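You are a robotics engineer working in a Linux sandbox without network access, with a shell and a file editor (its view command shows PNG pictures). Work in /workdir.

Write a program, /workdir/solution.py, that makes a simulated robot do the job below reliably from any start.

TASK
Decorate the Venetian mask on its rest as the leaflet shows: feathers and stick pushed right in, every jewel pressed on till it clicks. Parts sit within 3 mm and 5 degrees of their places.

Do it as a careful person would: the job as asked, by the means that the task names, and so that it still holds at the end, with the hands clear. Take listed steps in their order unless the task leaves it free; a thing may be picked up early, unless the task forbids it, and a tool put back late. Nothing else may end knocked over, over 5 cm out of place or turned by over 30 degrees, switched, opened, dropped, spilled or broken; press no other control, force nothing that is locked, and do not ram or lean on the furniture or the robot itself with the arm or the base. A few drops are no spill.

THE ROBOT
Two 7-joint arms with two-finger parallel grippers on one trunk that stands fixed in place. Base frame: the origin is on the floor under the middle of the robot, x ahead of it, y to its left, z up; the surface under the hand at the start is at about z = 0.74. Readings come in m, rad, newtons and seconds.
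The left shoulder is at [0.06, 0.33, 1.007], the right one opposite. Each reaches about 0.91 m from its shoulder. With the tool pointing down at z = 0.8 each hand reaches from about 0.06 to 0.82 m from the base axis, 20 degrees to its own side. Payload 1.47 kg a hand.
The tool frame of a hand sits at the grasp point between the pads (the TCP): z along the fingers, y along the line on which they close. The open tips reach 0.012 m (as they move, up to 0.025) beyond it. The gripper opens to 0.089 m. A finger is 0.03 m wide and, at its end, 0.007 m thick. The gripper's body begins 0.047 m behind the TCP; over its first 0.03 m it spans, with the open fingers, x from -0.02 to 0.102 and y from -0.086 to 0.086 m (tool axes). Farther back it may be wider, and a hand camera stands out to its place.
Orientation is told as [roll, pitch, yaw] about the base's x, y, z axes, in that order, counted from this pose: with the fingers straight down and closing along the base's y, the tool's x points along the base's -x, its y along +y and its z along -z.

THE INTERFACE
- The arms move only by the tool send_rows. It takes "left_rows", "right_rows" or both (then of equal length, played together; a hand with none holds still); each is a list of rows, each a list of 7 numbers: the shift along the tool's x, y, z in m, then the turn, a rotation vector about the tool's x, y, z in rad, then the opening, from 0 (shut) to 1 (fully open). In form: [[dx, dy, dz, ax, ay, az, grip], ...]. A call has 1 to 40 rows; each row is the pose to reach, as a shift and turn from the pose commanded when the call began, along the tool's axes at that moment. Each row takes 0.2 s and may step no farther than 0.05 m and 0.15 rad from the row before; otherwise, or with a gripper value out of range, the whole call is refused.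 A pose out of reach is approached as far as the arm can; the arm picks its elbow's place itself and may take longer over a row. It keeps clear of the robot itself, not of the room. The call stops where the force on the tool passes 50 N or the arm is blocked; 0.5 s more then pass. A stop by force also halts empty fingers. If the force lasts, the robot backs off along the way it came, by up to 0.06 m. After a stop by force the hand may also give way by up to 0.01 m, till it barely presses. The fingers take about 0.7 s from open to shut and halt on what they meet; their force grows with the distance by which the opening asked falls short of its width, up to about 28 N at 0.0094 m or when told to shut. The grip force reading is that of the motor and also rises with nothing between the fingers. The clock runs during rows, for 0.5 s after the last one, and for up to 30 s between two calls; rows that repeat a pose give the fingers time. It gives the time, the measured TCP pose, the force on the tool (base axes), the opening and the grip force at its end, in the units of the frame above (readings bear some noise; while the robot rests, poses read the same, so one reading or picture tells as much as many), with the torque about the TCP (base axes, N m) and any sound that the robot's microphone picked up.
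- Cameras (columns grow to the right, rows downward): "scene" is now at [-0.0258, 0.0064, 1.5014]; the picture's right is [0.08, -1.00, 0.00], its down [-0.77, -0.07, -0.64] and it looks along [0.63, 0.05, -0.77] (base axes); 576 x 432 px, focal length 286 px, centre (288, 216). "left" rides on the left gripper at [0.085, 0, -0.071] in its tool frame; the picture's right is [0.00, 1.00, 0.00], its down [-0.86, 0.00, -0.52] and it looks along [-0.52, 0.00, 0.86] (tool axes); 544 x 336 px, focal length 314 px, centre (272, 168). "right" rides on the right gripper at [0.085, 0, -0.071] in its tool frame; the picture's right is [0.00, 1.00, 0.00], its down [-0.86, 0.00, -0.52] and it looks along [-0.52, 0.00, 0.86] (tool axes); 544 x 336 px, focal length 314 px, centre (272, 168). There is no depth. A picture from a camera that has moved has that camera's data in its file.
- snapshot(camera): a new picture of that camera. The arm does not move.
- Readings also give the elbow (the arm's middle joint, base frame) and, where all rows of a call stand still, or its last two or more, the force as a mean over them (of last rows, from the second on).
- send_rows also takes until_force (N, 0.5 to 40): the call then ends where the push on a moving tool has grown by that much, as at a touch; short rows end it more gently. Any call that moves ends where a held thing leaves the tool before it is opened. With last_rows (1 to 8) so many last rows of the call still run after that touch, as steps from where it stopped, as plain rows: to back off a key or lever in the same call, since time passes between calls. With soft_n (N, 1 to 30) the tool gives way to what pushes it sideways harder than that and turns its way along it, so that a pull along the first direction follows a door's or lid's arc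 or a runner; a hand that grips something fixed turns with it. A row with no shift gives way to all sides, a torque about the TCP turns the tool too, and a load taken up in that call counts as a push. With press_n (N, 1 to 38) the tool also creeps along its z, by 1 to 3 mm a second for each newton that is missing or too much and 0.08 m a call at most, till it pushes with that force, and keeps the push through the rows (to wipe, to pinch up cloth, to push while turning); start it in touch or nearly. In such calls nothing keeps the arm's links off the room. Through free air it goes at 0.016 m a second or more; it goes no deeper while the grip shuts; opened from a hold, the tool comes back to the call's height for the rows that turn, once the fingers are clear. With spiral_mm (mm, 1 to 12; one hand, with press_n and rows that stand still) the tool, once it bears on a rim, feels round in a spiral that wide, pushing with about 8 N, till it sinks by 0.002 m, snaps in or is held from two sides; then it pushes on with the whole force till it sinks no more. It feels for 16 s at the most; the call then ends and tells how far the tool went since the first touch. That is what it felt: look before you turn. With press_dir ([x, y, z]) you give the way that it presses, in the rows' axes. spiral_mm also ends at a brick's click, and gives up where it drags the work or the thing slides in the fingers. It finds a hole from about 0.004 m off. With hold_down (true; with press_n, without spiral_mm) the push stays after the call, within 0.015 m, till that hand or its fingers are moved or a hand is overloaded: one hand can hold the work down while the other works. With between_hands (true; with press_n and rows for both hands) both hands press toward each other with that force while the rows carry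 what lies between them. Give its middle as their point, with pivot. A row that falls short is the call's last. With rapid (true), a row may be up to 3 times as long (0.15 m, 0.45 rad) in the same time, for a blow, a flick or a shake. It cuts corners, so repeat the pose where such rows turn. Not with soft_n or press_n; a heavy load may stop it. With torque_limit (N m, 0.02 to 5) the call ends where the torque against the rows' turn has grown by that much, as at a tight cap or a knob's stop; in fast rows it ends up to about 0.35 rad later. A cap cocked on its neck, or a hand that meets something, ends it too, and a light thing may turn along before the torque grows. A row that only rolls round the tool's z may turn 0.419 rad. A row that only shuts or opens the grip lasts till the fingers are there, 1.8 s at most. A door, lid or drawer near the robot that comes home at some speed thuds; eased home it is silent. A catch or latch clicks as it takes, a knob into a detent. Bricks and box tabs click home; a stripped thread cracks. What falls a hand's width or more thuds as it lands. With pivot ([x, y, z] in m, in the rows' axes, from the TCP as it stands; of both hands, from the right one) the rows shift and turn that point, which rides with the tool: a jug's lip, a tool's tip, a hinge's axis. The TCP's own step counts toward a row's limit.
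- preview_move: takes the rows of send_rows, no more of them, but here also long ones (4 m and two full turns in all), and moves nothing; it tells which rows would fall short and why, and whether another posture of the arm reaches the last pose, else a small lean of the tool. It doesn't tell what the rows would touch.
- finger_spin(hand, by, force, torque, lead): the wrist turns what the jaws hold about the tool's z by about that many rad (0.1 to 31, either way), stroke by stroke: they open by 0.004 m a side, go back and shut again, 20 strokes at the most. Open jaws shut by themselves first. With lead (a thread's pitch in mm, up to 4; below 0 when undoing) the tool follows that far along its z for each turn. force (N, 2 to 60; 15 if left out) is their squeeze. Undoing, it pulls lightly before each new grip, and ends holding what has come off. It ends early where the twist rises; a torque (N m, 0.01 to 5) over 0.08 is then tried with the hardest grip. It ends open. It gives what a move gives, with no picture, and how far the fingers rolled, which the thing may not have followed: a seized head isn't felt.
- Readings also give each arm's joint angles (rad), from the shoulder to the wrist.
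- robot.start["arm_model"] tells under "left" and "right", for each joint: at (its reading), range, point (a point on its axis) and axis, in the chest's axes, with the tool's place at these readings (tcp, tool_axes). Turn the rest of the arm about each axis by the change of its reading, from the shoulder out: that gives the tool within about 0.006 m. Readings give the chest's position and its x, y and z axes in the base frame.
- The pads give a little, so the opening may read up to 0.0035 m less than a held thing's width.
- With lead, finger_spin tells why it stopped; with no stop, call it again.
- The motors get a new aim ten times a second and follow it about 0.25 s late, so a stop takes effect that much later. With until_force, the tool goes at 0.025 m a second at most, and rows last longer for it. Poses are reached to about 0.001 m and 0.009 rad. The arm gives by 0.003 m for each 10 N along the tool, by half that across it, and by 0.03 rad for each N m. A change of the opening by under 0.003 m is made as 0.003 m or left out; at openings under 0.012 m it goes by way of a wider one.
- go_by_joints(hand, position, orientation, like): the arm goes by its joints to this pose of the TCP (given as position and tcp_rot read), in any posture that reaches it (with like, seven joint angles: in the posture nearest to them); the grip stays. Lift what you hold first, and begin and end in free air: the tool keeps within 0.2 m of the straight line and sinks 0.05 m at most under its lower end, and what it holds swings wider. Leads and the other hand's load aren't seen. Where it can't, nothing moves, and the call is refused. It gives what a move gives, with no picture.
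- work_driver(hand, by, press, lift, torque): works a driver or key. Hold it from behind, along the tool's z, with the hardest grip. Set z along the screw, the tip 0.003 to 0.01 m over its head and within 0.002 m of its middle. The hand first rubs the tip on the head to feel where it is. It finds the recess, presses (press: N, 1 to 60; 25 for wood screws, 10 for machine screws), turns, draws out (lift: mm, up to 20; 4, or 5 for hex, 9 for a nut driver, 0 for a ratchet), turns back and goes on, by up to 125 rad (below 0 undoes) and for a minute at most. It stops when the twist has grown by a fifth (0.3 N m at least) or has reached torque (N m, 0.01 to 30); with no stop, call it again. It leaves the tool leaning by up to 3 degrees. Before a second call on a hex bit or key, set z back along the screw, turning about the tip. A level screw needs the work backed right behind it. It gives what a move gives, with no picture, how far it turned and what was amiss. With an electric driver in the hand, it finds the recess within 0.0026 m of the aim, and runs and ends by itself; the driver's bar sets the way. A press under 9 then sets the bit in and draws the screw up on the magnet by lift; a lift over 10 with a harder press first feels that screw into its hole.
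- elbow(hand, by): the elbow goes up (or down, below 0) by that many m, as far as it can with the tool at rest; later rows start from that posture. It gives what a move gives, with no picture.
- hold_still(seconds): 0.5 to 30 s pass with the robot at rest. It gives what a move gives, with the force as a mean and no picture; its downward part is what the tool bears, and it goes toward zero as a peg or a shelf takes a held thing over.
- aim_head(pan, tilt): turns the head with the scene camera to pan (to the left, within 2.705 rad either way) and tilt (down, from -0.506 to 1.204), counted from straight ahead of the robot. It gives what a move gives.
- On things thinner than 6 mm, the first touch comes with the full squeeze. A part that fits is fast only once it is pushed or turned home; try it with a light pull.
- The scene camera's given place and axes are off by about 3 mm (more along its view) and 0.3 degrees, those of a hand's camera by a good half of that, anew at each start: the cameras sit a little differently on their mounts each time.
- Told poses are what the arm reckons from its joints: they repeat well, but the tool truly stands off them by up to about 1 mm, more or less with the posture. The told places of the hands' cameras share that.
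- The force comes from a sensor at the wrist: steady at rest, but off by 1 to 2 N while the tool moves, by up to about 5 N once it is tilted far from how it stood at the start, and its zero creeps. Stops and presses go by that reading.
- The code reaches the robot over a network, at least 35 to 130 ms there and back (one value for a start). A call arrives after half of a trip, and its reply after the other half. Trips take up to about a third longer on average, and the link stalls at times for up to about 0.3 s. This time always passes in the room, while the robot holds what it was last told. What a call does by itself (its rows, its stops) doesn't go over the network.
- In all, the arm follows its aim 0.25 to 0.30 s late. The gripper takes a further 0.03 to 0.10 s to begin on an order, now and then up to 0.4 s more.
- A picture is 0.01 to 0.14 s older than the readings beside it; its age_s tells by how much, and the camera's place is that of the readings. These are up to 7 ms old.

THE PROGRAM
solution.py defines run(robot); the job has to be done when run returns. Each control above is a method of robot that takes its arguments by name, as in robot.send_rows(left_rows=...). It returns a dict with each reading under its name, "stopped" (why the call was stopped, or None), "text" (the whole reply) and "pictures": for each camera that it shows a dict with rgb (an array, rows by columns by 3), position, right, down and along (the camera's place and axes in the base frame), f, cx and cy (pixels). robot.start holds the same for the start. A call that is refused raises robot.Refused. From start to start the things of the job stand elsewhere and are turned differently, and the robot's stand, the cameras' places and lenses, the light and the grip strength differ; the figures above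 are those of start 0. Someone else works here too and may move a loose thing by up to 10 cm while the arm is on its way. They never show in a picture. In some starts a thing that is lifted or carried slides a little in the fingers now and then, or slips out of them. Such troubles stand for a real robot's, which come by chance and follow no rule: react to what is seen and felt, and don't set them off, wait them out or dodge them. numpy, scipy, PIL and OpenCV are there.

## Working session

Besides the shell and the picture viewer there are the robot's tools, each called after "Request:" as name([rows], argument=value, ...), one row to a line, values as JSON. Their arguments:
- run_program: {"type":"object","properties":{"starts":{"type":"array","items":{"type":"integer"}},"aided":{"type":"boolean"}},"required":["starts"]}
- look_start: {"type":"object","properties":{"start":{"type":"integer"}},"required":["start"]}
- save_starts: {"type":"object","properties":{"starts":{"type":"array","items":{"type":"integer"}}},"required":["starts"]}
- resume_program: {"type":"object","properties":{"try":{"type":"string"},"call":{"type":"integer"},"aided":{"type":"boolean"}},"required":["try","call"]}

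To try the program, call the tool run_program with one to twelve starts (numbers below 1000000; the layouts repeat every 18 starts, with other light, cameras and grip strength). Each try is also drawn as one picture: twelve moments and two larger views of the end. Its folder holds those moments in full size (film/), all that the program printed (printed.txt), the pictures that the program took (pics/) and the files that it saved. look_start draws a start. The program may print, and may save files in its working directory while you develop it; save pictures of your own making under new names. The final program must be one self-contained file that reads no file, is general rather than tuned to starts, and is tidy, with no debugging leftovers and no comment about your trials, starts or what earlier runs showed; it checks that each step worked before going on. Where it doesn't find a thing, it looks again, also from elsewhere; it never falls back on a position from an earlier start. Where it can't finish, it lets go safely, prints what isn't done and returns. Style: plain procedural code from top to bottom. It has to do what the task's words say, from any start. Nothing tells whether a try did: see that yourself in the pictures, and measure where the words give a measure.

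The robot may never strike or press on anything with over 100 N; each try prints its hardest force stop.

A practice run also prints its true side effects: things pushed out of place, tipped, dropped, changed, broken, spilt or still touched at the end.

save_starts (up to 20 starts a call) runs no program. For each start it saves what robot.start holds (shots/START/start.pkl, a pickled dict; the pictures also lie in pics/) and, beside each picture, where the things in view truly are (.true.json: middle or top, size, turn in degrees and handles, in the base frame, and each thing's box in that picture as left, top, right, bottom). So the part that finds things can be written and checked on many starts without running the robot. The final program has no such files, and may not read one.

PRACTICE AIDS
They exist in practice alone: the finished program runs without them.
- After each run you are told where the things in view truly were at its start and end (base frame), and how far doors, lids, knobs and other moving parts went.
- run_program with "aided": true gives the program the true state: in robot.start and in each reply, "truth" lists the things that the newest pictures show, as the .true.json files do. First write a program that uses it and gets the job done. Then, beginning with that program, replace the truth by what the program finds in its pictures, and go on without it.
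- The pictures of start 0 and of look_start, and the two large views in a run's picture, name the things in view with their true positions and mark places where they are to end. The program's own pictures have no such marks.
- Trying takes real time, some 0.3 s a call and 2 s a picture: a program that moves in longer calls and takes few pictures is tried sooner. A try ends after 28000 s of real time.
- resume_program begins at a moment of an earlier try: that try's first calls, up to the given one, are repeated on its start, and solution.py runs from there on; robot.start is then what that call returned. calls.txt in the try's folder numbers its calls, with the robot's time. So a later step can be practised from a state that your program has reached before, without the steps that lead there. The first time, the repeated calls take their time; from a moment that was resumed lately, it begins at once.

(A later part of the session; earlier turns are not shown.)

```bash
cd /workdir/dev; cat p1_kit.py p2_motion.py p3_vision.py
```

```text
"""Decorates the Venetian mask in the leaflet's order: stick and feathers, crown and brows,
frills and petal, then the jewels.

Every part is found by its colour and outline, first in the head camera and then in a hand
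camera. The hand cameras are calibrated on the mask itself. Poses are 4 x 4 matrices in metres.
"""
import cv2
import numpy as np
from numpy.linalg import inv, norm
from scipy.spatial.transform import Rotation

MM = 0.001
DEG = np.pi / 180
UP = np.array([0.0, 0.0, 1.0])


class Trouble(Exception):
    """A step did not work out."""


# ---------------------------------------------------------------- geometry

def pose(at=(0, 0, 0), yaw=0.0, pitch=0.0, roll=0.0):
    T = np.eye(4)
    T[:3, :3] = Rotation.from_euler('xyz', [roll, pitch, yaw]).as_matrix()
    T[:3, 3] = at
    return T


def twist(x):
    """The pose for a shift x[:3] and a rotation vector x[3:6]."""
    T = np.eye(4)
    T[:3, :3] = cv2.Rodrigues(np.array(x[3:6], float))[0]
    T[:3, 3] = x[:3]
    return T


def untwist(T):
    return np.r_[T[:3, 3], Rotation.from_matrix(T[:3, :3]).as_rotvec()]


def shifted(T, by):
    T = T.copy()
    T[:3, 3] += by
    return T


def raised(T, by):
    return shifted(T, UP * by)


def apply(T, points):
    return np.asarray(points) @ T[:3, :3].T + T[:3, 3]


def unit(v):
    return v / (norm(v, axis=-1, keepdims=True) + 1e-12)


def wrap(angle):
    return (angle + np.pi) % (2 * np.pi) - np.pi


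def yaw_of(T):
    return np.arctan2(T[1, 0], T[0, 0])


def tilt_of(T):
    return np.arccos(np.clip(T[2, 2], -1, 1))


def ramp(x, zero, one):
    return np.clip((x - zero) / (one - zero), 0, 1)


def outline(text, mirror=False):
    """A polygon from 'x,y' pairs in mm; with mirror, the text gives its left half."""
    points = np.array([pair.split(',') for pair in text.split()], float) * MM
    return np.vstack([points, points[-2:0:-1] * [1, -1]]) if mirror else points


def circle(centre, radius, count=12):
    angle = np.arange(count) * 2 * np.pi / count
    return np.asarray(centre) + radius * np.c_[np.cos(angle), np.sin(angle)]


# ---------------------------------------------------------------- the kit
# The mask's frame lies in the middle of its top face: x toward the feathers, y to the left.

BOARD_Z, TABLE_Z, PLINTH = -26 * MM, -37 * MM, 8 * MM
BOARD = outline('-189,-420 151,-420 151,420 -189,420')
CARD = 4 * MM

RIM = """56.6,0 56.6,4 61.6,4 61,14.1 60.3,18.4 57.4,28.2 53.7,36.8 51.7,39.8 46.8,36.5 42.4,43
    47.4,46.4 40.2,54.9 32.4,61.9 30.4,65 29.5,67.3 29.1,71.2 29,86.3 28.1,91.8 25.4,103 22.8,110.4
    19.3,118.2 12.8,130.1 -3.3,122 -9.6,119.1 -14.7,117.4 -26.6,114 -33.2,111.3 """
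FACE = outline(RIM + """-30.7,106.7 -36.2,103.2 -42,98.6 -48,92.4 -51.6,86 -56.8,74.4 -60,63.1
    -60.3,55.8 -57.3,40.4 -56.2,29.7 -56.3,22.2 -57.6,15.6 -59.5,10.7 -62.4,5 -66.2,0""", True)
MASK = outline(RIM + '-45.2,102.8 -53.7,93.5 -61.2,77.4 -65.6,59 -61.4,23.5 -66.3,8.7 -73.8,0', True)
EYE = outline("""-14.3,89.6 -12.5,73.4 -12.5,67.1 -14.1,53.8 -15.3,48 -18.6,38 -22.7,30.7 -25.9,26.7
    -30.6,22.4 -39.1,17.4 -42,26.6 -43,31.8 -43.1,41.6 -41.4,52.3 -38.1,61.8 -32.5,71.7 -29.3,76.1
    -24.4,81.6""")
CROWN = outline("""101.7,0 96.4,4.5 88.1,10.7 83.3,13.9 80.3,15.2 77.7,16 69.6,16.4 73.1,20.9
    75.2,24.6 78.7,33.9 68.5,36.1 65.3,36.1 58.9,34.8 62.4,40.5 63.7,44.1 65.6,51.8 58.2,53.2
    55.2,53.3 45.9,51.1 50.2,59.1 53.7,69.8 46.7,69 43,68 34.8,64.6 27.5,50.2 23.4,42.8 17.9,33.6
    13.9,28.2 9.6,23.1 0.6,14.2 -7.3,7.7 -17.3,0""", True)
PETAL = outline("""68.2,0 57,10 49.3,16.3 45.9,18.5 41.6,20.4 35.5,22.2 31,23 25.7,23.1 19.3,21.8
    15.8,20.5 9.5,17.2 -2.1,9.6 -13.4,0""", True)
BROW = outline("""37.7,125.8 35,124.4 31.9,122.1 29.2,119.3 24.9,113.7 21.6,122.5 19.4,126.5 14,133.6
    12.4,123 11.7,115.1 11.5,91.9 10.1,74.9 7.3,59.2 3.4,46.8 -0.5,38.3 -7,28.4 -14.2,20.7
    -19.2,15.8 -27.5,9.4 -40,1.4 -38,0.9 -18.2,0.9 -0.1,14.9 4.3,19.2 12.5,28.1 18.4,36.3 24.8,47.4
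    32,62.1 40.8,77.2 35.6,76.4 31.8,74.4 41.5,92.8 43,97.2 45.8,108.7 39.9,106.6 37.6,105.4
    32.1,101 35.2,108.7 36.4,113.7""")
FRILL = outline("""-16.9,131.2 -24,124.4 -26,121.6 -28.2,115.5 -31.3,120 -36,124.4 -44.2,128.1
    -46.2,118.2 -46.4,113.5 -45.7,107.4 -50.8,109.4 -54.9,110.1 -61,109.6 -65.1,108.6 -62.4,98.6
    -58.5,91.2 -64.1,89.7 -66.4,88.3 -72.1,83 -65,74.6 -61.1,71.9 -53.2,68 -44.7,77.9 -37.5,85.8
    -30,92.7 -24.1,97 -11.2,104 -10.7,112.4 -11.1,118 -12.3,121.8""")

# A feather's or the stick's frame lies in the end that goes in, with x along it.
QUILL = outline('1,4 46,4 46,-4 1,-4')
VANE = outline("""46,0 46.5,1.5 50,3.9 56,6.9 64,9.7 74,12.2 85,13.8 96,14.4 106,14.2 116,13.2 126,11.1
    134,8.5 140,5.6 143.5,2.7 144.6,0""", True)
FERRULE = outline('0.5,4.5 25,4.5 25,-4.5 0.5,-4.5')
SHAFT = outline('25,4.5 138,4.5 138,-4.5 25,-4.5')
BALL = circle((145 * MM, 0), 7 * MM)

# The tops of the pegs.
PEGS = {name: np.array(top) * MM for name, top in {
    'upper middle': (46.8, 0, 14), 'lower middle': (18.8, 0, 14),
    'left crown': (36.8, 38, 10), 'right crown': (36.8, -38, 10),
    'left inner brow': (10.8, 42, 10), 'right inner brow': (10.8, -42, 10),
    'left outer brow': (22.8, 91, 10), 'right outer brow': (22.8, -91, 10),
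    'left cheek': (-38.2, 98, 10), 'right cheek': (-38.2, -98, 10),
    'left short': (-52.2, 82, 6), 'right short': (-52.2, -82, 6)}.items()}

# The middle of each socket's mouth, with x pointing out of it.
SOCKETS = {
    'stick': pose(np.array([-58.0, -104.7, -11.6]) * MM, -147.9 * DEG),
    'purple feather': pose(np.array([58.8, 49.25, -11.1]) * MM, 33.75 * DEG),
    'orange feather': pose(np.array([73.8, 0, -11.1]) * MM, 0),
    'teal feather': pose(np.array([58.8, -49.25, -11.1]) * MM, -33.75 * DEG)}

# Flat parts, drawn where they belong: colour, outline, pegs, layer, and the grip (x, y, heading,
# width). The grips put one pad along an edge and the other on a point opposite its middle.
FLATS = {
    'crown': ('purple', CROWN, ['upper middle', 'lower middle', 'left crown', 'right crown'], 1,
              (57, 49.5, 62, 53.1)),
    'left brow': ('yellow', BROW, ['left inner brow', 'left outer brow'], 1, (28.6, 105, 89.5, 34)),
    'right brow': ('yellow', BROW * [1, -1], ['right inner brow', 'right outer brow'], 1,
                   (28.6, -105, -89.5, 34)),
    'left frill': ('pink', FRILL, ['left cheek', 'left short'], 1, (-51.9, 96.3, 46.5, 36.3)),
    'right frill': ('pink', FRILL * [1, -1], ['right cheek', 'right short'], 1,
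                    (-51.9, -96.3, -46.5, 36.3)),
    'petal': ('pink', PETAL, ['upper middle', 'lower middle'], 2, (28.3, 0, 180, 46.2))}

# What the cameras look for: layers of (colour, height, thickness, outline, holes).
SHAPES = {'mask': [('white', 0, 0, FACE, [EYE, EYE * [1, -1]])],
          'stick': [('purple', 0, 0, SHAFT, []), ('gold', 3 * MM, 6 * MM, FERRULE, []),
                    ('gold', 0, 0, BALL, [])]}
SHAPES.update({name: [(colour, 0, CARD, edge, [circle(PEGS[peg][:2], 2.4 * MM) for peg in pegs])]
               for name, (colour, edge, pegs, _, _) in FLATS.items()})
SHAPES.update({colour + ' feather': [(colour, 0, 0, VANE, []), ('gold', 4 * MM, 8 * MM, QUILL, [])]
               for colour in ('purple', 'orange', 'teal')})

# The jewel for each peg, and the heading at which the fingers have room there.
JEWELS = {'upper middle': ('pearl', 180), 'lower middle': ('red', 180),
          'right crown': ('green', -90), 'left crown': ('green', 90),
          'right outer brow': ('blue', -120), 'right inner brow': ('blue', -135),
          'left inner brow': ('blue', 135), 'left outer brow': ('blue', 120),
          'right cheek': ('teal', -90), 'left cheek': ('teal', 90)}
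# ---------------------------------------------------------------- the arms

DOWN = np.diag([-1.0, 1.0, -1.0, 1.0])
SIDE = {'left': 1, 'right': -1}
OTHER = {'left': 'right', 'right': 'left'}
WIDE = 88.8 * MM
MOUNT = pose((0.085, 0, -0.071), 90 * DEG, 0, -0.5434)

state = {}
arms = {'left': {}, 'right': {}}


def tip_length(opening):
    """How far the fingertips, which swing on links, reach beyond the TCP."""
    return np.sqrt(0.055 ** 2 - (0.0355 - (WIDE - opening) / 2) ** 2) - 0.030


def tool(tips, heading, lean=0.0, opening=0.0):
    """The tool's pose with its fingertips at a point. The camera looks along the heading,
    and a lean over 0 tips the wrist that way."""
    return pose(tips, heading, lean) @ DOWN @ pose((0, 0, -tip_length(opening)))


def angles(T):
    return Rotation.from_matrix((T @ DOWN)[:3, :3]).as_euler('xyz')


def from_shoulder(hand, point):
    """Level distance and bearing of a point from that arm's shoulder."""
    dx, dy = point[0] - 0.06, point[1] - 0.33 * SIDE[hand]
    return np.hypot(dx, dy), np.arctan2(dy, dx)


def wrist_room(hand, T):
    """How far the wrist stays from the end of its turn at this pose."""
    return abs(wrap(angles(T)[2] - from_shoulder(hand, T[:3, 3])[1]))


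def read(reply):
    state['reply'] = reply
    for hand, arm in arms.items():
        roll, pitch, yaw = reply[hand + '_tcp_rot']
        arm['at'] = pose(reply[hand + '_position'] + arm['offset'], yaw, pitch, roll) @ DOWN
        arm['force'] = np.array(reply[hand + '_contact_force'])
        arm['opening'] = reply[hand + '_opening']


def track_aim(hand, asked, stopped):
    """Rows count from the commanded pose, which is not told. It lies close to the measured pose,
    but for the way by which the arm gives under a load."""
    arm = arms[hand]
    load = max(0.0, norm(arm['force']) - 1)
    slack = 0.3 * MM if stopped else 0.6 * MM + 1.2 * MM * load
    gap = np.clip((asked[:3, 3] - arm['at'][:3, 3]) * (1 if load else 0.7), -slack, slack)
    turn = untwist(inv(arm['at']) @ asked)[3:]
    turn *= min(0.9, (0.005 + 0.002 * load) / (norm(turn) + 1e-9))
    arm['aim'] = shifted(arm['at'] @ twist(np.r_[0, 0, 0, turn]), gap)


def between(hand, A, B, yaw, step):
    """Poses from A to B, turning the way round that the wrist allows; also the yaw reached."""
    a, b = angles(A), angles(B)
    a[2] = yaw
    b[2] = yaw + wrap(b[2] - yaw)
    way = B[:3, 3] - A[:3, 3]
    middle = from_shoulder(hand, B[:3, 3])[1] + SIDE[hand] * np.pi
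    if abs(b[2] - middle) > np.pi + (0.6 if abs(b[2] - a[2]) < 0.3 else 0.15):
        b[2] = middle + wrap(b[2] - middle)
    count = int(max(norm(way) / step, norm(b - a) / min(0.13, 12 * step))) + 1
    shares = np.arange(1, count + 1) / count
    return [pose(A[:3, 3] + way * s, *(a + (b - a) * s)[::-1]) @ DOWN for s in shares], b[2]


def move(hand, *targets, opening=None, step=35 * MM, rest=0, **options):
    """Moves through the targets; tells whether a touch ended the move."""
    arm = arms[hand]
    if opening is not None:
        arm['grip'] = float(np.clip(opening / WIDE, 0, 1))
    poses, yaw = [], arm['yaw']
    for A, B in zip((arm['aim'],) + targets, targets or (arm['aim'],)):
        more, yaw = between(hand, A, B, yaw, step)
        poses += more
    poses += poses[-1:] * rest
    for first in range(0, len(poses), 40):
        part = poses[first:first + 40]
        rows = [untwist(inv(arm['aim']) @ T).tolist() + [arm['grip']] for T in part]
        reply = state['robot'].send_rows(**{hand + '_rows': rows}, **options)
        read(reply)
        track_aim(hand, part[-1], bool(reply['stopped']) or 'press_n' in options)
        note_yaw(hand)
        if reply['stopped'] and options:
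            return True
        if reply['stopped']:
            raise Trouble(reply['stopped'])
        off = untwist(inv(arm['at']) @ part[-1])
        if not options and (norm(off[:3]) > 10 * MM or norm(off[3:]) > 0.06):
            raise Trouble(f'the {hand} arm fell short')
    return False


def note_yaw(hand):
    """Keeps the tool's yaw unwrapped, going by the last joint."""
    arm = arms[hand]
    last_joint = state['reply'][hand + '_joint angles'][6]
    about = from_shoulder(hand, arm['at'][:3, 3])[1] + SIDE[hand] * (np.pi + last_joint)
    arm['yaw'] = about + wrap(angles(arm['aim'])[2] - about)


def set_grip(hand, opening):
    move(hand, opening=opening, rest=1)


def feel(hand, *targets, force=2.5, step=1.2 * MM):
    """Moves slowly; tells whether something was touched."""
    return move(hand, *targets, step=step, until_force=force)


def approach(hand, T, opening=None):
    """Moves through what should be free air, ready to stop."""
    if move(hand, T, opening=opening, step=5 * MM, rest=1, until_force=5):
        raise Trouble(f'the {hand} hand met something')


def above(T):
    return raised(T, max(0.0, state['safe z'] - T[2, 3]))


def travel(hand, T, opening=None):
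    """Goes to a pose at a height that clears the mask, turning well in front of the leaflet."""
    def drawn_back(P):
        beyond = (inv(state['board']) @ P)[0, 3] - 40 * MM
        return shifted(above(P), -state['board'][:3, 0] * max(0.0, beyond))

    park(OTHER[hand])
    state['hand'], now = hand, arms[hand]['aim']
    if now[2, 3] < state['safe z'] - 2 * MM:
        move(hand, above(now), step=12 * MM)
    turns = abs(wrap(angles(T)[2] - angles(now)[2])) > 20 * DEG or wrist_room(hand, T) < 30 * DEG
    move(hand, *[drawn_back(now), drawn_back(T)] * int(turns), above(T), opening=opening, rest=1)
    if T[2, 3] < state['safe z']:
        approach(hand, T)


def park(hand):
    T = tool((0.30, 0.60 * SIDE[hand], 0.96), 110 * DEG * SIDE[hand])
    if norm(arms[hand]['at'][:3, 3] - T[:3, 3]) > 0.02:
        now = arms[hand]['aim']
        move(hand, raised(now, max(0.0, 0.90 - now[2, 3])), T)


def begin(robot):
    state.clear()
    state.update({'robot': robot, 'safe z': 0.86, 'done': [], 'overviews': {}, 'last seen': {},
                  'work': list(SHAPES['mask']),
                  'gains': {camera: np.ones(3) for camera in ('scene', 'left', 'right')}})
    for arm in arms.values():
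        arm.update(offset=np.zeros(3), grip=1.0, mount=MOUNT, taken=None)
    read(robot.start)
    for hand, arm in arms.items():
        arm['aim'] = arm['at']
        note_yaw(hand)




# ---------------------------------------------------------------- pictures

# Hue and its spread in degrees, and the saturation from which a colour counts.
COLOURS = {'red': (356, 9, 0.5), 'pink': (336, 11, 0.35), 'purple': (272, 22, 0.25),
           'blue': (227, 16, 0.4), 'teal': (183, 17, 0.35), 'green': (135, 22, 0.35),
           'yellow': (48, 9, 0.65), 'gold': (41, 12, 0.65), 'orange': (25, 9, 0.68)}


def picture(camera):
    shot = state['robot'].snapshot(camera=camera)['pictures'][camera]
    view = {'camera': camera, 'f': shot['f'], 'middle': np.array([shot['cx'], shot['cy']]) - 0.5,
            'rgb': cv2.GaussianBlur(np.float32(shot['rgb'] * state['gains'][camera]), (0, 0), 0.6),
            'clear': np.ones(shot['rgb'].shape[:2], np.float32)}
    if camera == 'scene':
        view['at'] = pose(shot['position'])
        view['at'][:3, :3] = np.c_[shot['right'], shot['down'], shot['along']]
        return view
    arm = arms[camera]
    view['tool'] = arm['at']
    view['at'] = arm['at'] @ arm['mount']
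    half, tip = arm['opening'] / 2, tip_length(arm['opening'])
    for side in (1, -1):
        for thick, low, high in ((7, 0, 11), (12, 10, 28), (22, 27, 50)):
            cover(view, apply(arm['at'], [(x * MM, side * (half + y * MM), tip - z * MM)
                                          for x in (-16, 16) for y in (0, thick)
                                          for z in (low, high)]))
    return view


def project(view, points):
    seen = apply(inv(view['at']), points)
    return seen[..., :2] / np.maximum(seen[..., 2:], 0.01) * view['f'] + view['middle']


def onto(view, pixels, z):
    """Where the rays through pixels meet a level."""
    flat = (np.asarray(pixels) - view['middle']) / view['f']
    rays = np.insert(flat, 2, 1, axis=-1) @ view['at'][:3, :3].T
    return view['at'][:3, 3] + rays * (z - view['at'][2, 3]) / np.minimum(rays[..., 2:], -0.05)


def sample(image, pixels):
    pixels = np.float32(np.clip(pixels, -9, 999))
    return cv2.remap(image, pixels[..., 0], pixels[..., 1], cv2.INTER_LINEAR)


def cover(view, points, convex=True):
    """Marks what lies behind these points as hidden."""
    corners = np.int32(np.round(project(view, points)))
    corners = cv2.convexHull(corners) if convex else corners
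    cv2.fillPoly(view['clear'], [corners], 0)
    cv2.polylines(view['clear'], [corners], True, 0, 5)


def cover_part(view, shape, T):
    for _, top, thickness, edge, _ in shape:
        for z in (top, top - thickness):
            cover(view, apply(T, np.insert(edge, 2, z, axis=1)), False)


def likeness(view, colour):
    """How well each pixel fits a colour, from 0 to 1."""
    if 'hsv' not in view:
        view['hsv'] = cv2.split(cv2.cvtColor(view['rgb'], cv2.COLOR_RGB2HSV))
    hue, saturation, value = view['hsv']
    if colour == 'white' and colour not in view:
        bright = np.percentile(value, 80)
        view[colour] = ramp(saturation, 0.28, 0.14) * ramp(value, 0.35 * bright, 0.6 * bright)
    if colour not in view:
        middle, spread, least = COLOURS[colour]
        off = abs((hue - middle + 180) % 360 - 180)
        view[colour] = (ramp(off, 1.4 * spread, 0.8 * spread) * ramp(value, 8, 20)
                        * ramp(saturation, least - 0.09, least + 0.09))
    return view[colour]


def plan_view(view, frame, extent, cell):
    """The pixels at which a level grid round a frame is seen; rows run along y, columns along x."""
    x, y = (np.arange(-int(half / cell), int(half / cell) + 1) * cell for half in extent)
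    grid = np.dstack([*np.meshgrid(x, y), np.zeros((len(y), len(x)))])
    return apply(frame, grid), project(view, apply(frame, grid))


# ---------------------------------------------------------------- finding parts by their outlines

def middle_of(shape):
    points = np.vstack([layer[3] for layer in shape])
    middle = (points.min(0) + points.max(0)) / 2
    return np.r_[middle, 0], norm(points - middle, axis=1).max()


def search(view, shape, frame, extent, cell, yaws):
    """Slides and turns a part's outline over a level area; gives the best score and pose."""
    middle, radius = middle_of(shape)
    half = int(radius / cell) + 5
    grid, pixels = plan_view(view, frame, np.add(extent, half * cell), cell)
    clear = sample(view['clear'], pixels)
    maps = [sample(likeness(view, layer[0]), pixels) * clear + 0.15 * (1 - clear)
            for layer in shape]
    best = -1, frame
    for yaw in yaws:
        place = pose(yaw=yaw) @ pose(-middle)
        stamps = np.zeros((len(maps), 2 * half + 1, 2 * half + 1), np.float32)
        for stamp, (_, _, _, edge, holes) in zip(stamps, shape):
            cv2.fillPoly(stamp, [np.int32(apply(place, np.insert(p, 2, 0, 1))[:, :2] / cell + half + 0.5)
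                                 for p in [edge] + holes], 1)
        whole = stamps.max(0)
        ring = cv2.dilate(whole, np.ones((9, 9))) - whole
        scores = sum(cv2.matchTemplate(seen, stamp - 0.7 * ring * stamp.sum() / ring.sum(), cv2.TM_CCORR)
                     for seen, stamp in zip(maps, stamps)) / whole.sum()
        _, score, _, (column, row) = cv2.minMaxLoc(scores)
        if score > best[0]:
            best = score, pose(grid[row + half, column + half], yaw_of(frame)) @ place
    return best


def edge_points(polygon, is_hole):
    """Points along a polygon, and normals that point away from the material."""
    ends = np.roll(polygon, -1, axis=0)
    lengths = np.r_[0, np.cumsum(norm(ends - polygon, axis=1))]
    steps = np.arange(0.6 * MM, lengths[-1], min(1.5 * MM, lengths[-1] / 24))
    side = np.searchsorted(lengths, steps) - 1
    along = unit(ends - polygon)[side]
    sign = np.sign(cv2.contourArea(np.float32(polygon), True)) * (-1 if is_hole else 1)
    return polygon[side] + along * (steps - lengths[side])[:, None], sign * along[:, ::-1] * [1, -1]


def match_edges(view, shape, T, reach):
    """Looks across a part's outline for its edge. Gives a row for each point in sight: its place
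    on the part, the pixel found, the direction across the edge and a weight."""
    rows, sight = [], dict(view, clear=view['clear'].copy())
    across = np.arange(-reach - 2.5, reach + 2.6, 0.5)
    for layer in reversed(shape):
        colour, top, thickness, edge, holes = layer
        for polygon in [edge] + holes:
            points, out = edge_points(polygon, polygon is not edge)
            points, out = np.insert(points, 2, top, axis=1), np.insert(out, 2, 0, axis=1)
            pixels, beside, foot = (project(view, apply(T, points + step))
                                    for step in (0, np.cross(UP, out) * 1e-4, -UP * thickness))
            normals = unit(beside - pixels)[:, ::-1] * [-1, 1]
            wall = np.sum((foot - pixels) * normals, axis=1)
            line = pixels[:, None] + normals[:, None] * across[:, None]
            like, rgb = sample(likeness(view, colour), line), sample(view['rgb'], line)
            change = norm(rgb[:, :-2] - rgb[:, 2:], axis=2)
            before, here, after = change[:, 3:-5], change[:, 4:-4], change[:, 5:-3]
            strength = (ramp(like[:, :-10] - like[:, 10:] * (wall < 1)[:, None], 0.1, 0.5)
                        * ramp(here, 2, 6) * (here >= before) * (here >= after))
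            best = np.arange(len(points)), np.argmax(here * strength, axis=1)
            bend = np.minimum(before[best] - 2 * here[best] + after[best], -1e-3)
            offset = across[5:-5][best[1]] + np.clip((before[best] - after[best]) / bend / 4, -0.5, 0.5)
            # Where the side wall shows, the edge found may be its top or its foot.
            points[:, 2] -= thickness * ((wall > 0) & (offset > wall / 2))
            weight = strength[best] * np.where(wall < 1, 1, 0.4 if reach < 3 else 0.1)
            in_sight = sample(sight['clear'], line[:, abs(across) <= 2]).min(1) > 0.99
            rows.append(np.c_[points, pixels + normals * offset[:, None], normals, weight][in_sight])
        cover_part(sight, [layer], T)
    return np.vstack(rows)


def misfit(view, T, rows):
    return np.sum((project(view, apply(T, rows[:, :3])) - rows[:, 3:5]) * rows[:, 5:7], axis=1)


def fit_outline(views, shape, T, spread, reaches=(8, 4, 2), mount_spread=None):
    """Refines a part's pose on its edges; spread tells how far off its x, y, z and turns may be.
    With mount_spread the camera's place on the hand is refined too. Gives the pose, and the
    share of the outline in sight that fits."""
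    middle = pose(middle_of(shape)[0])
    scale = np.r_[0.3, spread, [] if mount_spread is None else mount_spread]
    cameras = [view['at'] for view in views]

    def place(x):
        if mount_spread is not None:
            for view, camera in zip(views, cameras):
                view['at'] = camera @ twist((x * scale)[7:])
        return T @ middle @ twist((x * scale)[1:7]) @ inv(middle)

    def errors(x):
        P = place(x)
        return np.concatenate([misfit(v, P, rows) for v, rows in zip(views, matches)]) + x[0] * scale[0]

    x = np.zeros(len(scale))
    for reach in reaches:
        P = place(x)
        matches = [match_edges(view, shape, P, reach) for view in views]
        strength = np.concatenate([rows[:, 7] for rows in matches])
        for width in (reach / 1.5, reach / 3, reach / 4):
            error = errors(x)
            slopes = np.array([errors(x + d) - error for d in np.eye(len(x)) * 0.01]) / 0.01
            weighted = slopes * strength / (1 + (error / width) ** 2) ** 2
            x = x - np.linalg.solve(weighted @ slopes.T + np.eye(len(x)), weighted @ error + x)
    fits = np.sum((abs(errors(x)) < 1.2) * (strength > 0.15))
    return place(x), fits / max(len(strength), 20)


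def spread(level, height, tilt, turn):
    return np.array([level * MM, level * MM, height * MM, tilt * DEG, tilt * DEG, turn * DEG])


def balance_white(view, T):
    """Sets a camera's colour gains by the mask's white card."""
    spots = np.array([(x, y, 0) for x in range(-8, 30, 4) for y in range(-60, 61, 4)]) * MM
    pixels = project(view, apply(T, spots))[None]
    white = np.median(sample(view['rgb'], pixels)[sample(view['clear'], pixels) > 0.99], axis=0)
    state['gains'][view['camera']] *= np.clip(white.mean() / white, 0.7, 1.4)
```

```bash
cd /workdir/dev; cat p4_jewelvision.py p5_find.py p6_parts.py
```

```text
# ---------------------------------------------------------------- finding jewels
# A jewel's frame lies on its axis, JEWEL_MIDDLE over its base, with z toward the stone.

JEWEL_MIDDLE = 6 * MM
STONES = ('red', 'green', 'blue', 'teal')
CELL = 0.5 * MM
PATCH = np.float32(np.dstack(np.meshgrid(*[np.arange(-30, 31) * CELL] * 2)))
FAN = np.float32(circle((0, 0), 1, 32))
ALONG_FAN = np.moveaxis(PATCH @ FAN.T, 2, 0).copy()


def jewel_width(colour):
    return (19 if colour == 'red' else 14) * MM


def jewel_rings(colour):
    """The collar, the stone and the hole, each as rings of height and radius."""
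    radius = jewel_width(colour) / 2 / MM
    stones = {'red': [(7, 8.5), (13.5, 4.3)],
              'pearl': [(7.8, 6.2), (9.7, 5.9), (11.5, 5), (13, 3.4), (13.9, 1)]}
    solids = [(0.2, radius), (6.8, radius)], stones.get(colour, [(7, 6.1), (12, 3.2)]), [(0.6, 2.1)]
    return [np.array(rings) * MM - [JEWEL_MIDDLE, 0] for rings in solids]


def background(image):
    """A plan view without what is no larger than a jewel."""
    bars = np.ones((1, 21), np.uint8), np.ones((21, 1), np.uint8)
    return np.max([cv2.morphologyEx(image, cv2.MORPH_OPEN, bar) for bar in bars], axis=0)


def spot_jewels(view, frame, extent):
    """Small gold, pearly or stone-coloured spots on a level area: place and amount of each colour."""
    grid, pixels = plan_view(view, frame, np.add(extent, 20 * MM), MM)
    clear, rgb = sample(view['clear'], pixels), sample(view['rgb'], pixels)
    distance = norm(np.mgrid[-18:19, -18:19], axis=0)
    disc, ring = ramp(distance, 10, 5), (distance > 13) & (distance < 18)
    kernel = np.float32(disc / disc.sum() - 2.5 * ring / ring.sum())
    maps = {colour: sample(likeness(view, colour), pixels) for colour in STONES + ('gold',)}
    warm, pale = (rgb[..., :2].min(2) - rgb[..., 2]) / (rgb.max(2) + 10), rgb.min(2)
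    maps['gold'] = np.maximum(maps['gold'], ramp(warm - background(warm), 0.06, 0.25))
    maps['pearl'] = (ramp(pale / (background(pale) + 8), 1.1, 1.4) * sample(likeness(view, 'white'), pixels)
                     * ramp(cv2.blur(maps['gold'], (21, 21)), 0, 0.02))
    amounts = {colour: cv2.filter2D(m * clear, -1, kernel) for colour, m in maps.items()}
    total = sum(np.maximum(amount, 0) for amount in amounts.values())
    peaks = (total == cv2.dilate(total, np.ones((21, 21)))) & (total > 0.15)
    peaks &= cv2.erode(clear, np.ones((15, 15)), borderValue=0) > 0.99
    return [(grid[i, j], {colour: amount[i, j] for colour, amount in amounts.items()})
            for i, j in np.argwhere(peaks)]


def jewel_patch(view, point):
    """A small square of the picture round a point, seen straight on."""
    ray = point - view['at'][:3, 3]
    right = unit(np.cross(view['at'][:3, 1], ray))
    axes = np.array([right, np.cross(unit(ray), right), unit(ray)])
    pixels = project(view, point + PATCH @ axes[:2])
    rgb = sample(view['rgb'], pixels) + 3
    tone = np.dstack([rgb / rgb.sum(2, keepdims=True) / 0.025, np.log(rgb.sum(2)) / 0.2])
    return {'view': view, 'axes': axes, 'range': norm(ray), 'pixels': pixels, 'tone': tone,
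            'clear': sample(view['clear'], pixels) > 0.99}


def draw_jewel(patch, colour, T):
    """Where the collar and the stone would show in a patch."""
    middle, axis = patch['axes'] @ (T[:3, 3] - patch['view']['at'][:3, 3]), patch['axes'] @ T[:3, 2]
    shapes = []
    for rings in jewel_rings(colour):
        centres = middle + rings[:, :1] * axis
        reach = centres[:, :2] @ FAN.T + rings[:, 1:] * np.sqrt(1.001 - (FAN @ axis[:2]) ** 2)
        reach = np.float32(reach * patch['range'] / centres[:, 2:]).max(0)
        shapes.append(0.5 - 0.5 * np.tanh((ALONG_FAN - reach[:, None, None]).max(0) / CELL))
    collar, stone, hole = shapes
    if axis[2] < 0:
        return np.array([collar * (1 - stone), stone, 0 * hole])
    return np.array([collar, stone * (1 - collar), hole * ramp(axis[2], 0, 0.5)])


def label_by_colour(patch, colour):
    gold, stone = (sample(likeness(patch['view'], c), patch['pixels'])
                   for c in ('gold', 'white' if colour == 'pearl' else colour))
    light, outside = patch['tone'][..., 3], norm(PATCH, axis=2) > 11 * MM
    if colour == 'pearl' and stone[outside].mean() > 0.1:
        stone = stone * ramp(light - np.percentile(light[outside & (stone > 0.1)], 80), 0.2, 1)
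    hole = ramp(light - np.sum(light * gold) / (gold.sum() + 1), -2.5, -4.5) * ramp(cv2.blur(gold, (13, 13)), 0.4, 0.6)
    patch['labels'] = np.array([np.maximum(gold, hole), stone, hole])


def label_by_example(patch, colour, T):
    """Sorts a patch's pixels by the tones that collar, stone and background have at this pose."""
    shapes = draw_jewel(patch, colour, T)[:2]
    tone = patch['tone'].reshape(-1, 4)
    odds = []
    for shape in (*shapes, 1 - shapes.sum(0)):
        examples = patch['tone'][(shape > 0.7) & patch['clear']]
        examples = examples[::len(examples) // 150 + 1]
        gaps = np.sum(tone ** 2, 1)[:, None] + np.sum(examples ** 2, 1) - 2 * tone @ examples.T
        odds.append(np.sum((1 + abs(gaps) / 4) ** -4, axis=1) / (len(examples) + 10))
    patch['labels'][:2] = (odds / (np.sum(odds, axis=0) + 1e-12))[:2].reshape(shapes.shape)


def adjust_jewel(patches, colour, T, play, rounds):
    """Moves a jewel's model till it fits the patches' labels; play tells by how much it may move
    level, move in height, tip and turn. Gives the misfit and the pose."""
    def place(x):
        x = x * np.delete(spread(*play), 3)
        return pose(T[:3, 3] + x[:3], x[4]) @ shifted(T, -T[:3, 3]) @ pose(pitch=x[3])

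    def errors(x):
        return np.concatenate([(draw_jewel(p, colour, place(x)) - p['labels'])[:, p['clear']].ravel()
                               for p in patches]) / 3

    x = np.zeros(5)
    for _ in range(rounds):
        error = errors(x)
        slopes = np.array([errors(x + d) - error for d in np.eye(5) * 0.02]) / 0.02
        x -= np.linalg.solve(slopes @ slopes.T * 0.7 + np.eye(5), slopes @ error + x)
    return np.sum(errors(x) ** 2) + x @ x, place(x)


def labelled_patches(views, colour, point):
    patches = [jewel_patch(view, point) for view in views]
    for patch in patches:
        label_by_colour(patch, colour)
    return patches


def refine_jewel(views, colour, T, play):
    """Gives a jewel's pose, and the share of its collar that is gold in the poorest view."""
    patches = labelled_patches(views, colour, T[:3, 3])
    golds = [patch['labels'][0].copy() for patch in patches]
    P = adjust_jewel(patches, colour, T, play, 5)[1]
    for _ in range(2):
        for patch in patches:
            label_by_example(patch, colour, P)
        P = adjust_jewel(patches, colour, T, play, 6)[1]
    collars = [(draw_jewel(patch, colour, P)[0] > 0.8) & patch['clear'] for patch in patches]
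    return P, min(gold[collar].sum() / (collar.sum() + 1) for gold, collar in zip(golds, collars))


def stone_colour(views, point):
    """The stone's colour; a pearl has none, and neither has a stone that is hidden."""
    patches = [jewel_patch(view, point) for view in views]
    near, far = norm(PATCH, axis=2) < 8.5 * MM, norm(PATCH, axis=2) > 12 * MM
    areas = {'pearl': 12}
    for colour in STONES:
        maps = [sample(likeness(p['view'], colour), p['pixels']) for p in patches]
        areas[colour] = sum(m[near].sum() - m[far].sum() / 2 for m in maps)
    return max(areas, key=areas.get)


def fit_jewel(views, point):
    """Tries the ways in which a jewel can lie; gives its colour, pose and share of gold."""
    colour = stone_colour(views, point)
    patches = labelled_patches(views, colour, point)
    ways = [(0, 0, 0), (0, 180, 0)] + [(yaw, 115, 15) for yaw in range(0, 360, 45)]
    fits = [(*adjust_jewel(patches, colour, pose(point, yaw * DEG, tilt * DEG), (5, 5, play, 2 * play), 9), play)
            for yaw, tilt, play in ways]
    _, T, play = min(fits, key=lambda fit: fit[0] * (1.25 if fit[2] else 1))
    return (colour, *refine_jewel(views, colour, T, (3, 3, play, 2 * play)))


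# ---------------------------------------------------------------- the mask and the work area

REACH = 0.70

# Where the fingertips stand for the pictures of the work area, in the board's frame.
STANDS = [(85, 270, 190), (85, -270, 190), (70, 0, 190), (-125, 270, 120), (-125, 120, 120),
          (-125, -80, 120), (-125, -280, 120), (-10, 170, 150), (-10, -170, 150),
          (60, 430, 220), (60, -430, 220), (-90, 430, 220), (-90, -430, 220)]


def find_mask():
    for hand in arms:
        park(hand)
    for pan, tilt in ((0, 0.98), (0.4, 0.9), (-0.4, 0.9), (0, 0.7)):
        read(state['robot'].aim_head(pan=pan, tilt=tilt))
        view = picture('scene')
        score, M = search(view, state['work'], pose((0.5, 0, 0.74 - TABLE_Z)), (0.25, 0.35), 4 * MM,
                          np.arange(-90, 91, 6) * DEG)
        if score > 0.6:
            M = fit_outline([view], state['work'], M, spread(10, 0.1, 0.01, 5), (3, 2))[0]
            state['mask'] = state['board'] = M
            return
    raise Trouble('the mask is not in sight')


def calibrate(hand):
    """Fits a hand camera's mount and the mask's pose to pictures from all sides and one touch."""
    M, side, views = state['mask'], SIDE[hand], []
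    for heading, x, y, z in ((250, 0, 0, 70), (270, 0, 0, 70), (180, 0, -45, 70), (180, 0, 45, 70),
                             (90, 0, 0, 70), (20, 20, 0, 35)):
        travel(hand, M @ tool(np.array([x, y * side, z]) * MM, heading * side * DEG), WIDE)
        views.append(picture(hand))
        if len(views) == 1:
            score, M = search(views[0], state['work'], M, (0.03, 0.03), 2 * MM, np.arange(-8, 9, 2) * DEG)
            if score < 0.4:
                raise Trouble('the mask is not where it was seen')
            balance_white(views[0], M)
    bridge = M @ tool((-25 * MM, 0, 0), 20 * side * DEG)
    move(hand, raised(bridge, 25 * MM), opening=0, rest=4)
    approach(hand, raised(bridge, 8 * MM))
    if not feel(hand, raised(bridge, -12 * MM), step=MM):
        raise Trouble('the mask was not felt')
    M = raised(M, arms[hand]['at'][2, 3] - bridge[2, 3])
    M, share = fit_outline(views[1:], state['work'], M, spread(5, 0.1, 0.1, 2), (12, 8, 4, 2, 2),
                           spread(3, 3, 0.3, 0.3))
    if share < 0.75:
        raise Trouble('the pictures of the mask do not agree')
    arms[hand]['mount'] = inv(views[1]['tool']) @ views[1]['at']
    state['mask'] = state['board'] = pose(M[:3, 3], yaw_of(M))
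    state['safe z'] = M[2, 3] + 58 * MM
    return M


def prepare():
    """Finds the mask, and makes both hands agree on where it is."""
    find_mask()
    by_left, by_right = calibrate('left'), calibrate('right')
    state['mask'] = state['board'] = pose(by_right[:3, 3], (yaw_of(by_left) + yaw_of(by_right)) / 2)
    gap = (by_right - by_left)[:3, 3]
    left = arms['left']
    left.update(offset=left['offset'] + gap, at=shifted(left['at'], gap), aim=shifted(left['aim'], gap))


def follow_mask(view):
    """Brings the mask's pose up to date: it has some play on its rest, and the board is loose."""
    for play, reaches in ((1, (4, 2, 2)), (6, (16, 8, 4, 2))):
        M, share = fit_outline([view], state['work'], state['mask'], spread(play, 0.01, 0.01, play / 3), reaches)
        if share > 0.6:
            state['mask'] = M
            return M
    raise Trouble('the mask is not where it was')


def overviews(near):
    """Pictures of the work area: first those at hand, then new ones, beginning near a point."""
    yield from reversed(list(state['overviews'].values()))
    near = apply(inv(state['board']), near) / MM
    for stand in sorted(STANDS, key=lambda s: np.hypot(2 * (s[0] - 40 - near[0]), s[1] - near[1])):
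        T = state['board'] @ tool(np.array(stand) * MM, np.pi, 0, WIDE)
        hand = hand_for(T[:3, 3], reach=0.62)
        travel(hand, T, WIDE)
        state['overviews'].pop(stand, None)
        state['overviews'][stand] = picture(hand)
        yield state['overviews'][stand]


def forget(point, radius):
    """Blanks a place in the pictures at hand, since what they show there is out of date."""
    for view in state['overviews'].values():
        cover(view, np.insert(circle(point[:2], radius), 2, point[2], axis=1))


def hand_for(*points, reach=REACH):
    """The hand at work if it reaches the points, else the one that is nearer to them."""
    far = {hand: max(from_shoulder(hand, point)[0] for point in points) for hand in arms}
    return state['hand'] if far[state['hand']] < reach else min(far, key=far.get)


def take(hand, G, width, room, squeeze, lift=MM):
    """Lowers the open fingers round a thing and shuts them on it; gives the tool's pose."""
    arm = arms[hand]
    opening = width + 2 * room
    approach(hand, raised(G, 16 * MM), opening)
    if feel(hand, G, step=1.6 * MM):
        if arm['at'][2, 3] > G[2, 3] + 3.5 * MM:
            raise Trouble('the fingers came down on something')
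        move(hand, raised(arm['aim'], lift + tip_length(width) - tip_length(opening)))
    set_grip(hand, width - squeeze)
    arm['taken'] = arm['at']
    if abs(arm['opening'] - width) > 3 * MM:
        raise Trouble('the grip missed')
    return arm['at']


def release(hand, room):
    """Opens the fingers by so much a side and lifts them clear."""
    arms[hand]['taken'] = None
    set_grip(hand, arms[hand]['opening'] + 2 * room)
    move(hand, above(arms[hand]['aim']), step=8 * MM, rest=1)


def let_go():
    """Puts what a hand holds back where it was taken, and lifts the hands clear."""
    for hand, arm in arms.items():
        if arm['taken'] is not None and arm['opening'] > arm['grip'] * WIDE + 2 * MM:
            if norm(arm['at'][:3, 3] - arm['taken'][:3, 3]) > 3 * MM:
                travel(hand, raised(arm['taken'], 15 * MM))
                feel(hand, arm['taken'])
            release(hand, 3 * MM)
        arm['taken'] = None
        if arm['at'][2, 3] < state['safe z'] - 2 * MM:
            move(hand, above(arm['aim']), step=8 * MM)


# ---------------------------------------------------------------- feathers, stick and flat parts

DEPTH = 23 * MM
SAG = pose((0, 0, -0.6 * MM), pitch=2 * DEG)
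ROD_LEVELS = np.array([-12 * MM, BOARD_Z + 4 * MM, TABLE_Z + 4 * MM])
NUDGES = np.array([(0, 0), (0, 0), (1, 0), (-1, 0), (0, 1), (0, -1), (2, 0), (-2, 0)]) * 1.3 * MM


def place_of(name):
    if name in SOCKETS:
        return state['mask'] @ SOCKETS[name] @ SAG @ pose((-DEPTH, 0, 0))
    return raised(state['mask'], CARD * FLATS[name][3])


def grip_of(name):
    """The tool's pose in a part's frame, and the part's width there."""
    if name == 'stick':
        return tool((50 * MM, 0, -6.5 * MM), 0, 0, 8.5 * MM), 8.5 * MM
    if name in SOCKETS:
        return tool((42 * MM, 0, 0.7 * MM), 0, -15 * DEG, 8 * MM), 8 * MM
    x, y, heading, width = FLATS[name][4]
    depth = 7 if name == 'crown' else 5.5
    return tool(np.array([x, y, -depth]) * MM, heading * DEG, 0, width * MM), width * MM


def least_share(name):
    """How much of a part's outline has to fit; the stick's stripes and the barbs break theirs up."""
    return 0.3 if name == 'stick' else 0.55 if name in SOCKETS else 0.75


def look_at_part(hand, name, T):
    """A part's pose from two close pictures, or None if it is not there."""
    shape, (grip, width) = SHAPES[name], grip_of(name)
    play = spread(3, 5, 3, 3) * [1, 1, 1, 0.01 if name in SOCKETS else 1, 1, 1]
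    travel(hand, raised(T @ grip @ pose((0, 45 * MM, 0)), 60 * MM), WIDE)
    first = picture(hand)
    T = search(first, shape, T @ pose(middle_of(shape)[0]), (0.02, 0.02), 1.5 * MM, np.arange(-9, 10, 3) * DEG)[1]
    T, share = fit_outline([first], shape, T, play * [1, 1, 0.4, 0.3, 0.3, 1])
    if share < 0.8 * least_share(name):
        return None
    approach(hand, raised(T @ grip, 24 * MM), width + 36 * MM)
    second = picture(hand)
    T = fit_outline([first, second], shape, T, play, (8, 4, 2, 2))[0]
    gaps = state['board'][2, 3] + ROD_LEVELS - apply(T, middle_of(shape)[0])[2]
    if name in SOCKETS and min(abs(gaps)) < 4 * MM and tilt_of(T) < 3.5 * DEG:
        T = pose((*T[:2, 3], state['board'][2, 3] + ROD_LEVELS[np.argmin(abs(gaps))]), yaw_of(T))
    T, share = fit_outline([second], shape, T, spread(1, 0.01, 0.01, 1), (4, 2))
    return T if share > least_share(name) else None


def find_part(name):
    """Searches the work area for a part; gives the hand that is over it, and its pose."""
    shape = SHAPES[name]
    middle = middle_of(shape)[0]
    side = -1 if name in SOCKETS or name.startswith('right') else 1
    guess = apply(state['board'], (-0.15 if name == 'stick' else 0.05, 0.3 * side, 0))
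    for view in overviews(state['last seen'].get(name, guess)):
        area = pose(onto(view, view['middle'], state['board'][2, 3] - 13 * MM))
        T = search(view, shape, area, (0.18, 0.26), 2.5 * MM, np.arange(0, 360, 5) * DEG)[1]
        T, share = fit_outline([view], shape, T, spread(4, 4, 0.5, 4), (4, 3, 2))
        if share > least_share(name):
            hand = hand_for(apply(T, middle), apply(place_of(name), middle) if name in FLATS else T[:3, 3], reach=0)
            found = look_at_part(hand, name, T)
            for old in state['overviews'].values():
                cover_part(old, shape, T)
            if found is not None:
                return hand, found
    raise Trouble('it was not found')


def pick_part(name):
    """Finds and grips a part; gives the hand, and the part's pose in the tool's frame."""
    hand, T = find_part(name)
    grip, width = grip_of(name)
    at = take(hand, T @ grip, width, 5 * MM, 8 * MM if name in SOCKETS else 5.5 * MM)
    held = inv(at) @ T
    held[1, 3] = inv(grip)[1, 3]
    return hand, held


def sight(hand, name, held):
    """Takes the held part's pose in the fingers, and the mask's, from one picture."""
    view = picture(hand)
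    play = np.array([MM, 0.3 * MM, MM, 0.01 * DEG, 2 * DEG, 0.2 * DEG]) if name in SOCKETS else spread(2, 0.3, 1, 3)
    T, share = fit_outline([view], SHAPES[name], view['tool'] @ held, play, (12, 6, 3, 2))
    if name in FLATS and share < 0.6:
        raise Trouble('it has shifted in the fingers')
    cover_part(view, SHAPES[name], T)
    follow_mask(view)
    return inv(view['tool']) @ T


def check_part(hand, name):
    """How far a part is from its place, as shift and turn in its own frame."""
    set_grip(hand, WIDE)
    view = picture(hand)
    play = spread(3, 0.1, 2, 2) if name in SOCKETS else spread(2, 2, 2, 2)
    T, share = fit_outline([view], SHAPES[name], place_of(name), play, (8, 4, 2, 2))
    if share < least_share(name):
        raise Trouble('it is not in its place')
    cover_part(view, SHAPES[name], T)
    follow_mask(view)
    middle = pose(middle_of(SHAPES[name])[0])
    return untwist(inv(place_of(name) @ middle) @ T @ middle)


def depth_in(hand, name, held):
    return -(inv(state['mask'] @ SOCKETS[name]) @ arms[hand]['at'] @ held)[0, 3]


def insert_rod(name):
    """Pushes a feather or the stick right into its socket. A feather comes in with its far end
    raised, which would else brush the leaflet."""
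    hand, held = pick_part(name)
    rise = 0 if name == 'stick' else -7 * DEG

    def way_in(depth, nudge=(0, 0)):
        tip = pose((-depth, nudge[1], nudge[0]), 0, rise * ramp(depth, 9 * MM, -3 * MM))
        return state['mask'] @ SOCKETS[name] @ tip @ inv(held)

    travel(hand, raised(way_in(-3 * MM), 15 * MM))
    for nudge in NUDGES:
        seen = sight(hand, name, held)
        approach(hand, way_in(-3 * MM, nudge))
        touched = feel(hand, way_in(9 * MM, nudge), way_in(DEPTH + 9 * MM, nudge), force=3)
        if touched and 6 * MM < depth_in(hand, name, held) < DEPTH - 1.5 * MM:
            feel(hand, way_in(DEPTH + 12 * MM, nudge), force=6)
        if touched and depth_in(hand, name, held) > DEPTH - 4 * MM:
            break
        move(hand, way_in(min(9 * MM, depth_in(hand, name, held)), nudge), way_in(-4 * MM, nudge),
             raised(way_in(-3 * MM), 15 * MM), step=4 * MM, rest=1)
    else:
        raise Trouble('it does not go into its socket')
    release(hand, 5 * MM)
    off = check_part(hand, name)
    if norm(off[:2]) > 6 * MM:
        raise Trouble('it is not right in')


def lay_flat(name):
    """Lowers a flat part over its pegs."""
    hand, held = pick_part(name)
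    travel(hand, raised(state['mask'], 24 * MM) @ inv(held))
    for nudge in NUDGES:
        seen = sight(hand, name, held)
        hover, seat = (T @ pose((*nudge, 0)) @ inv(seen) for T in (raised(state['mask'], 21 * MM), place_of(name)))
        approach(hand, hover)
        feel(hand, seat, force=2)
        if arms[hand]['at'][2, 3] < seat[2, 3] + 4.5 * MM:
            break
        move(hand, raised(hover, 3 * MM), step=5 * MM, rest=1)
    else:
        raise Trouble('it does not go over its pegs')
    release(hand, 3 * MM)
    off = check_part(hand, name)
    if norm(off[:3]) > 2.5 * MM or norm(off[3:]) > 3.5 * DEG:
        raise Trouble('it does not lie flat on the mask')
    colour, edge, _, layer, _ = FLATS[name]
    state['work'].append((colour, layer * CARD, CARD, edge, []))


def push_home(name):
    """Pushes a feather or the stick right in once more, since they creep out when the mask is worked on."""
    if name == 'stick':
        grip, width = tool((75 * MM, 0, -5 * MM), 0, 0, 8.5 * MM), 8.5 * MM
    else:
        grip, width = tool((98 * MM, 0, -4 * MM), 0, -10 * DEG, 28.8 * MM), 28.8 * MM
    hand = hand_for((place_of(name) @ grip)[:3, 3], reach=0)
    travel(hand, raised(place_of(name) @ grip, 30 * MM), width + 20 * MM)
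    take(hand, place_of(name) @ grip, width, 6 * MM, 4 * MM)
    touched = feel(hand, shifted(arms[hand]['aim'], -12 * MM * place_of(name)[:3, 0]), force=2, step=0.7 * MM)
    release(hand, 5 * MM)
    if not touched:
        raise Trouble('it was not felt to reach the end of its socket')
```

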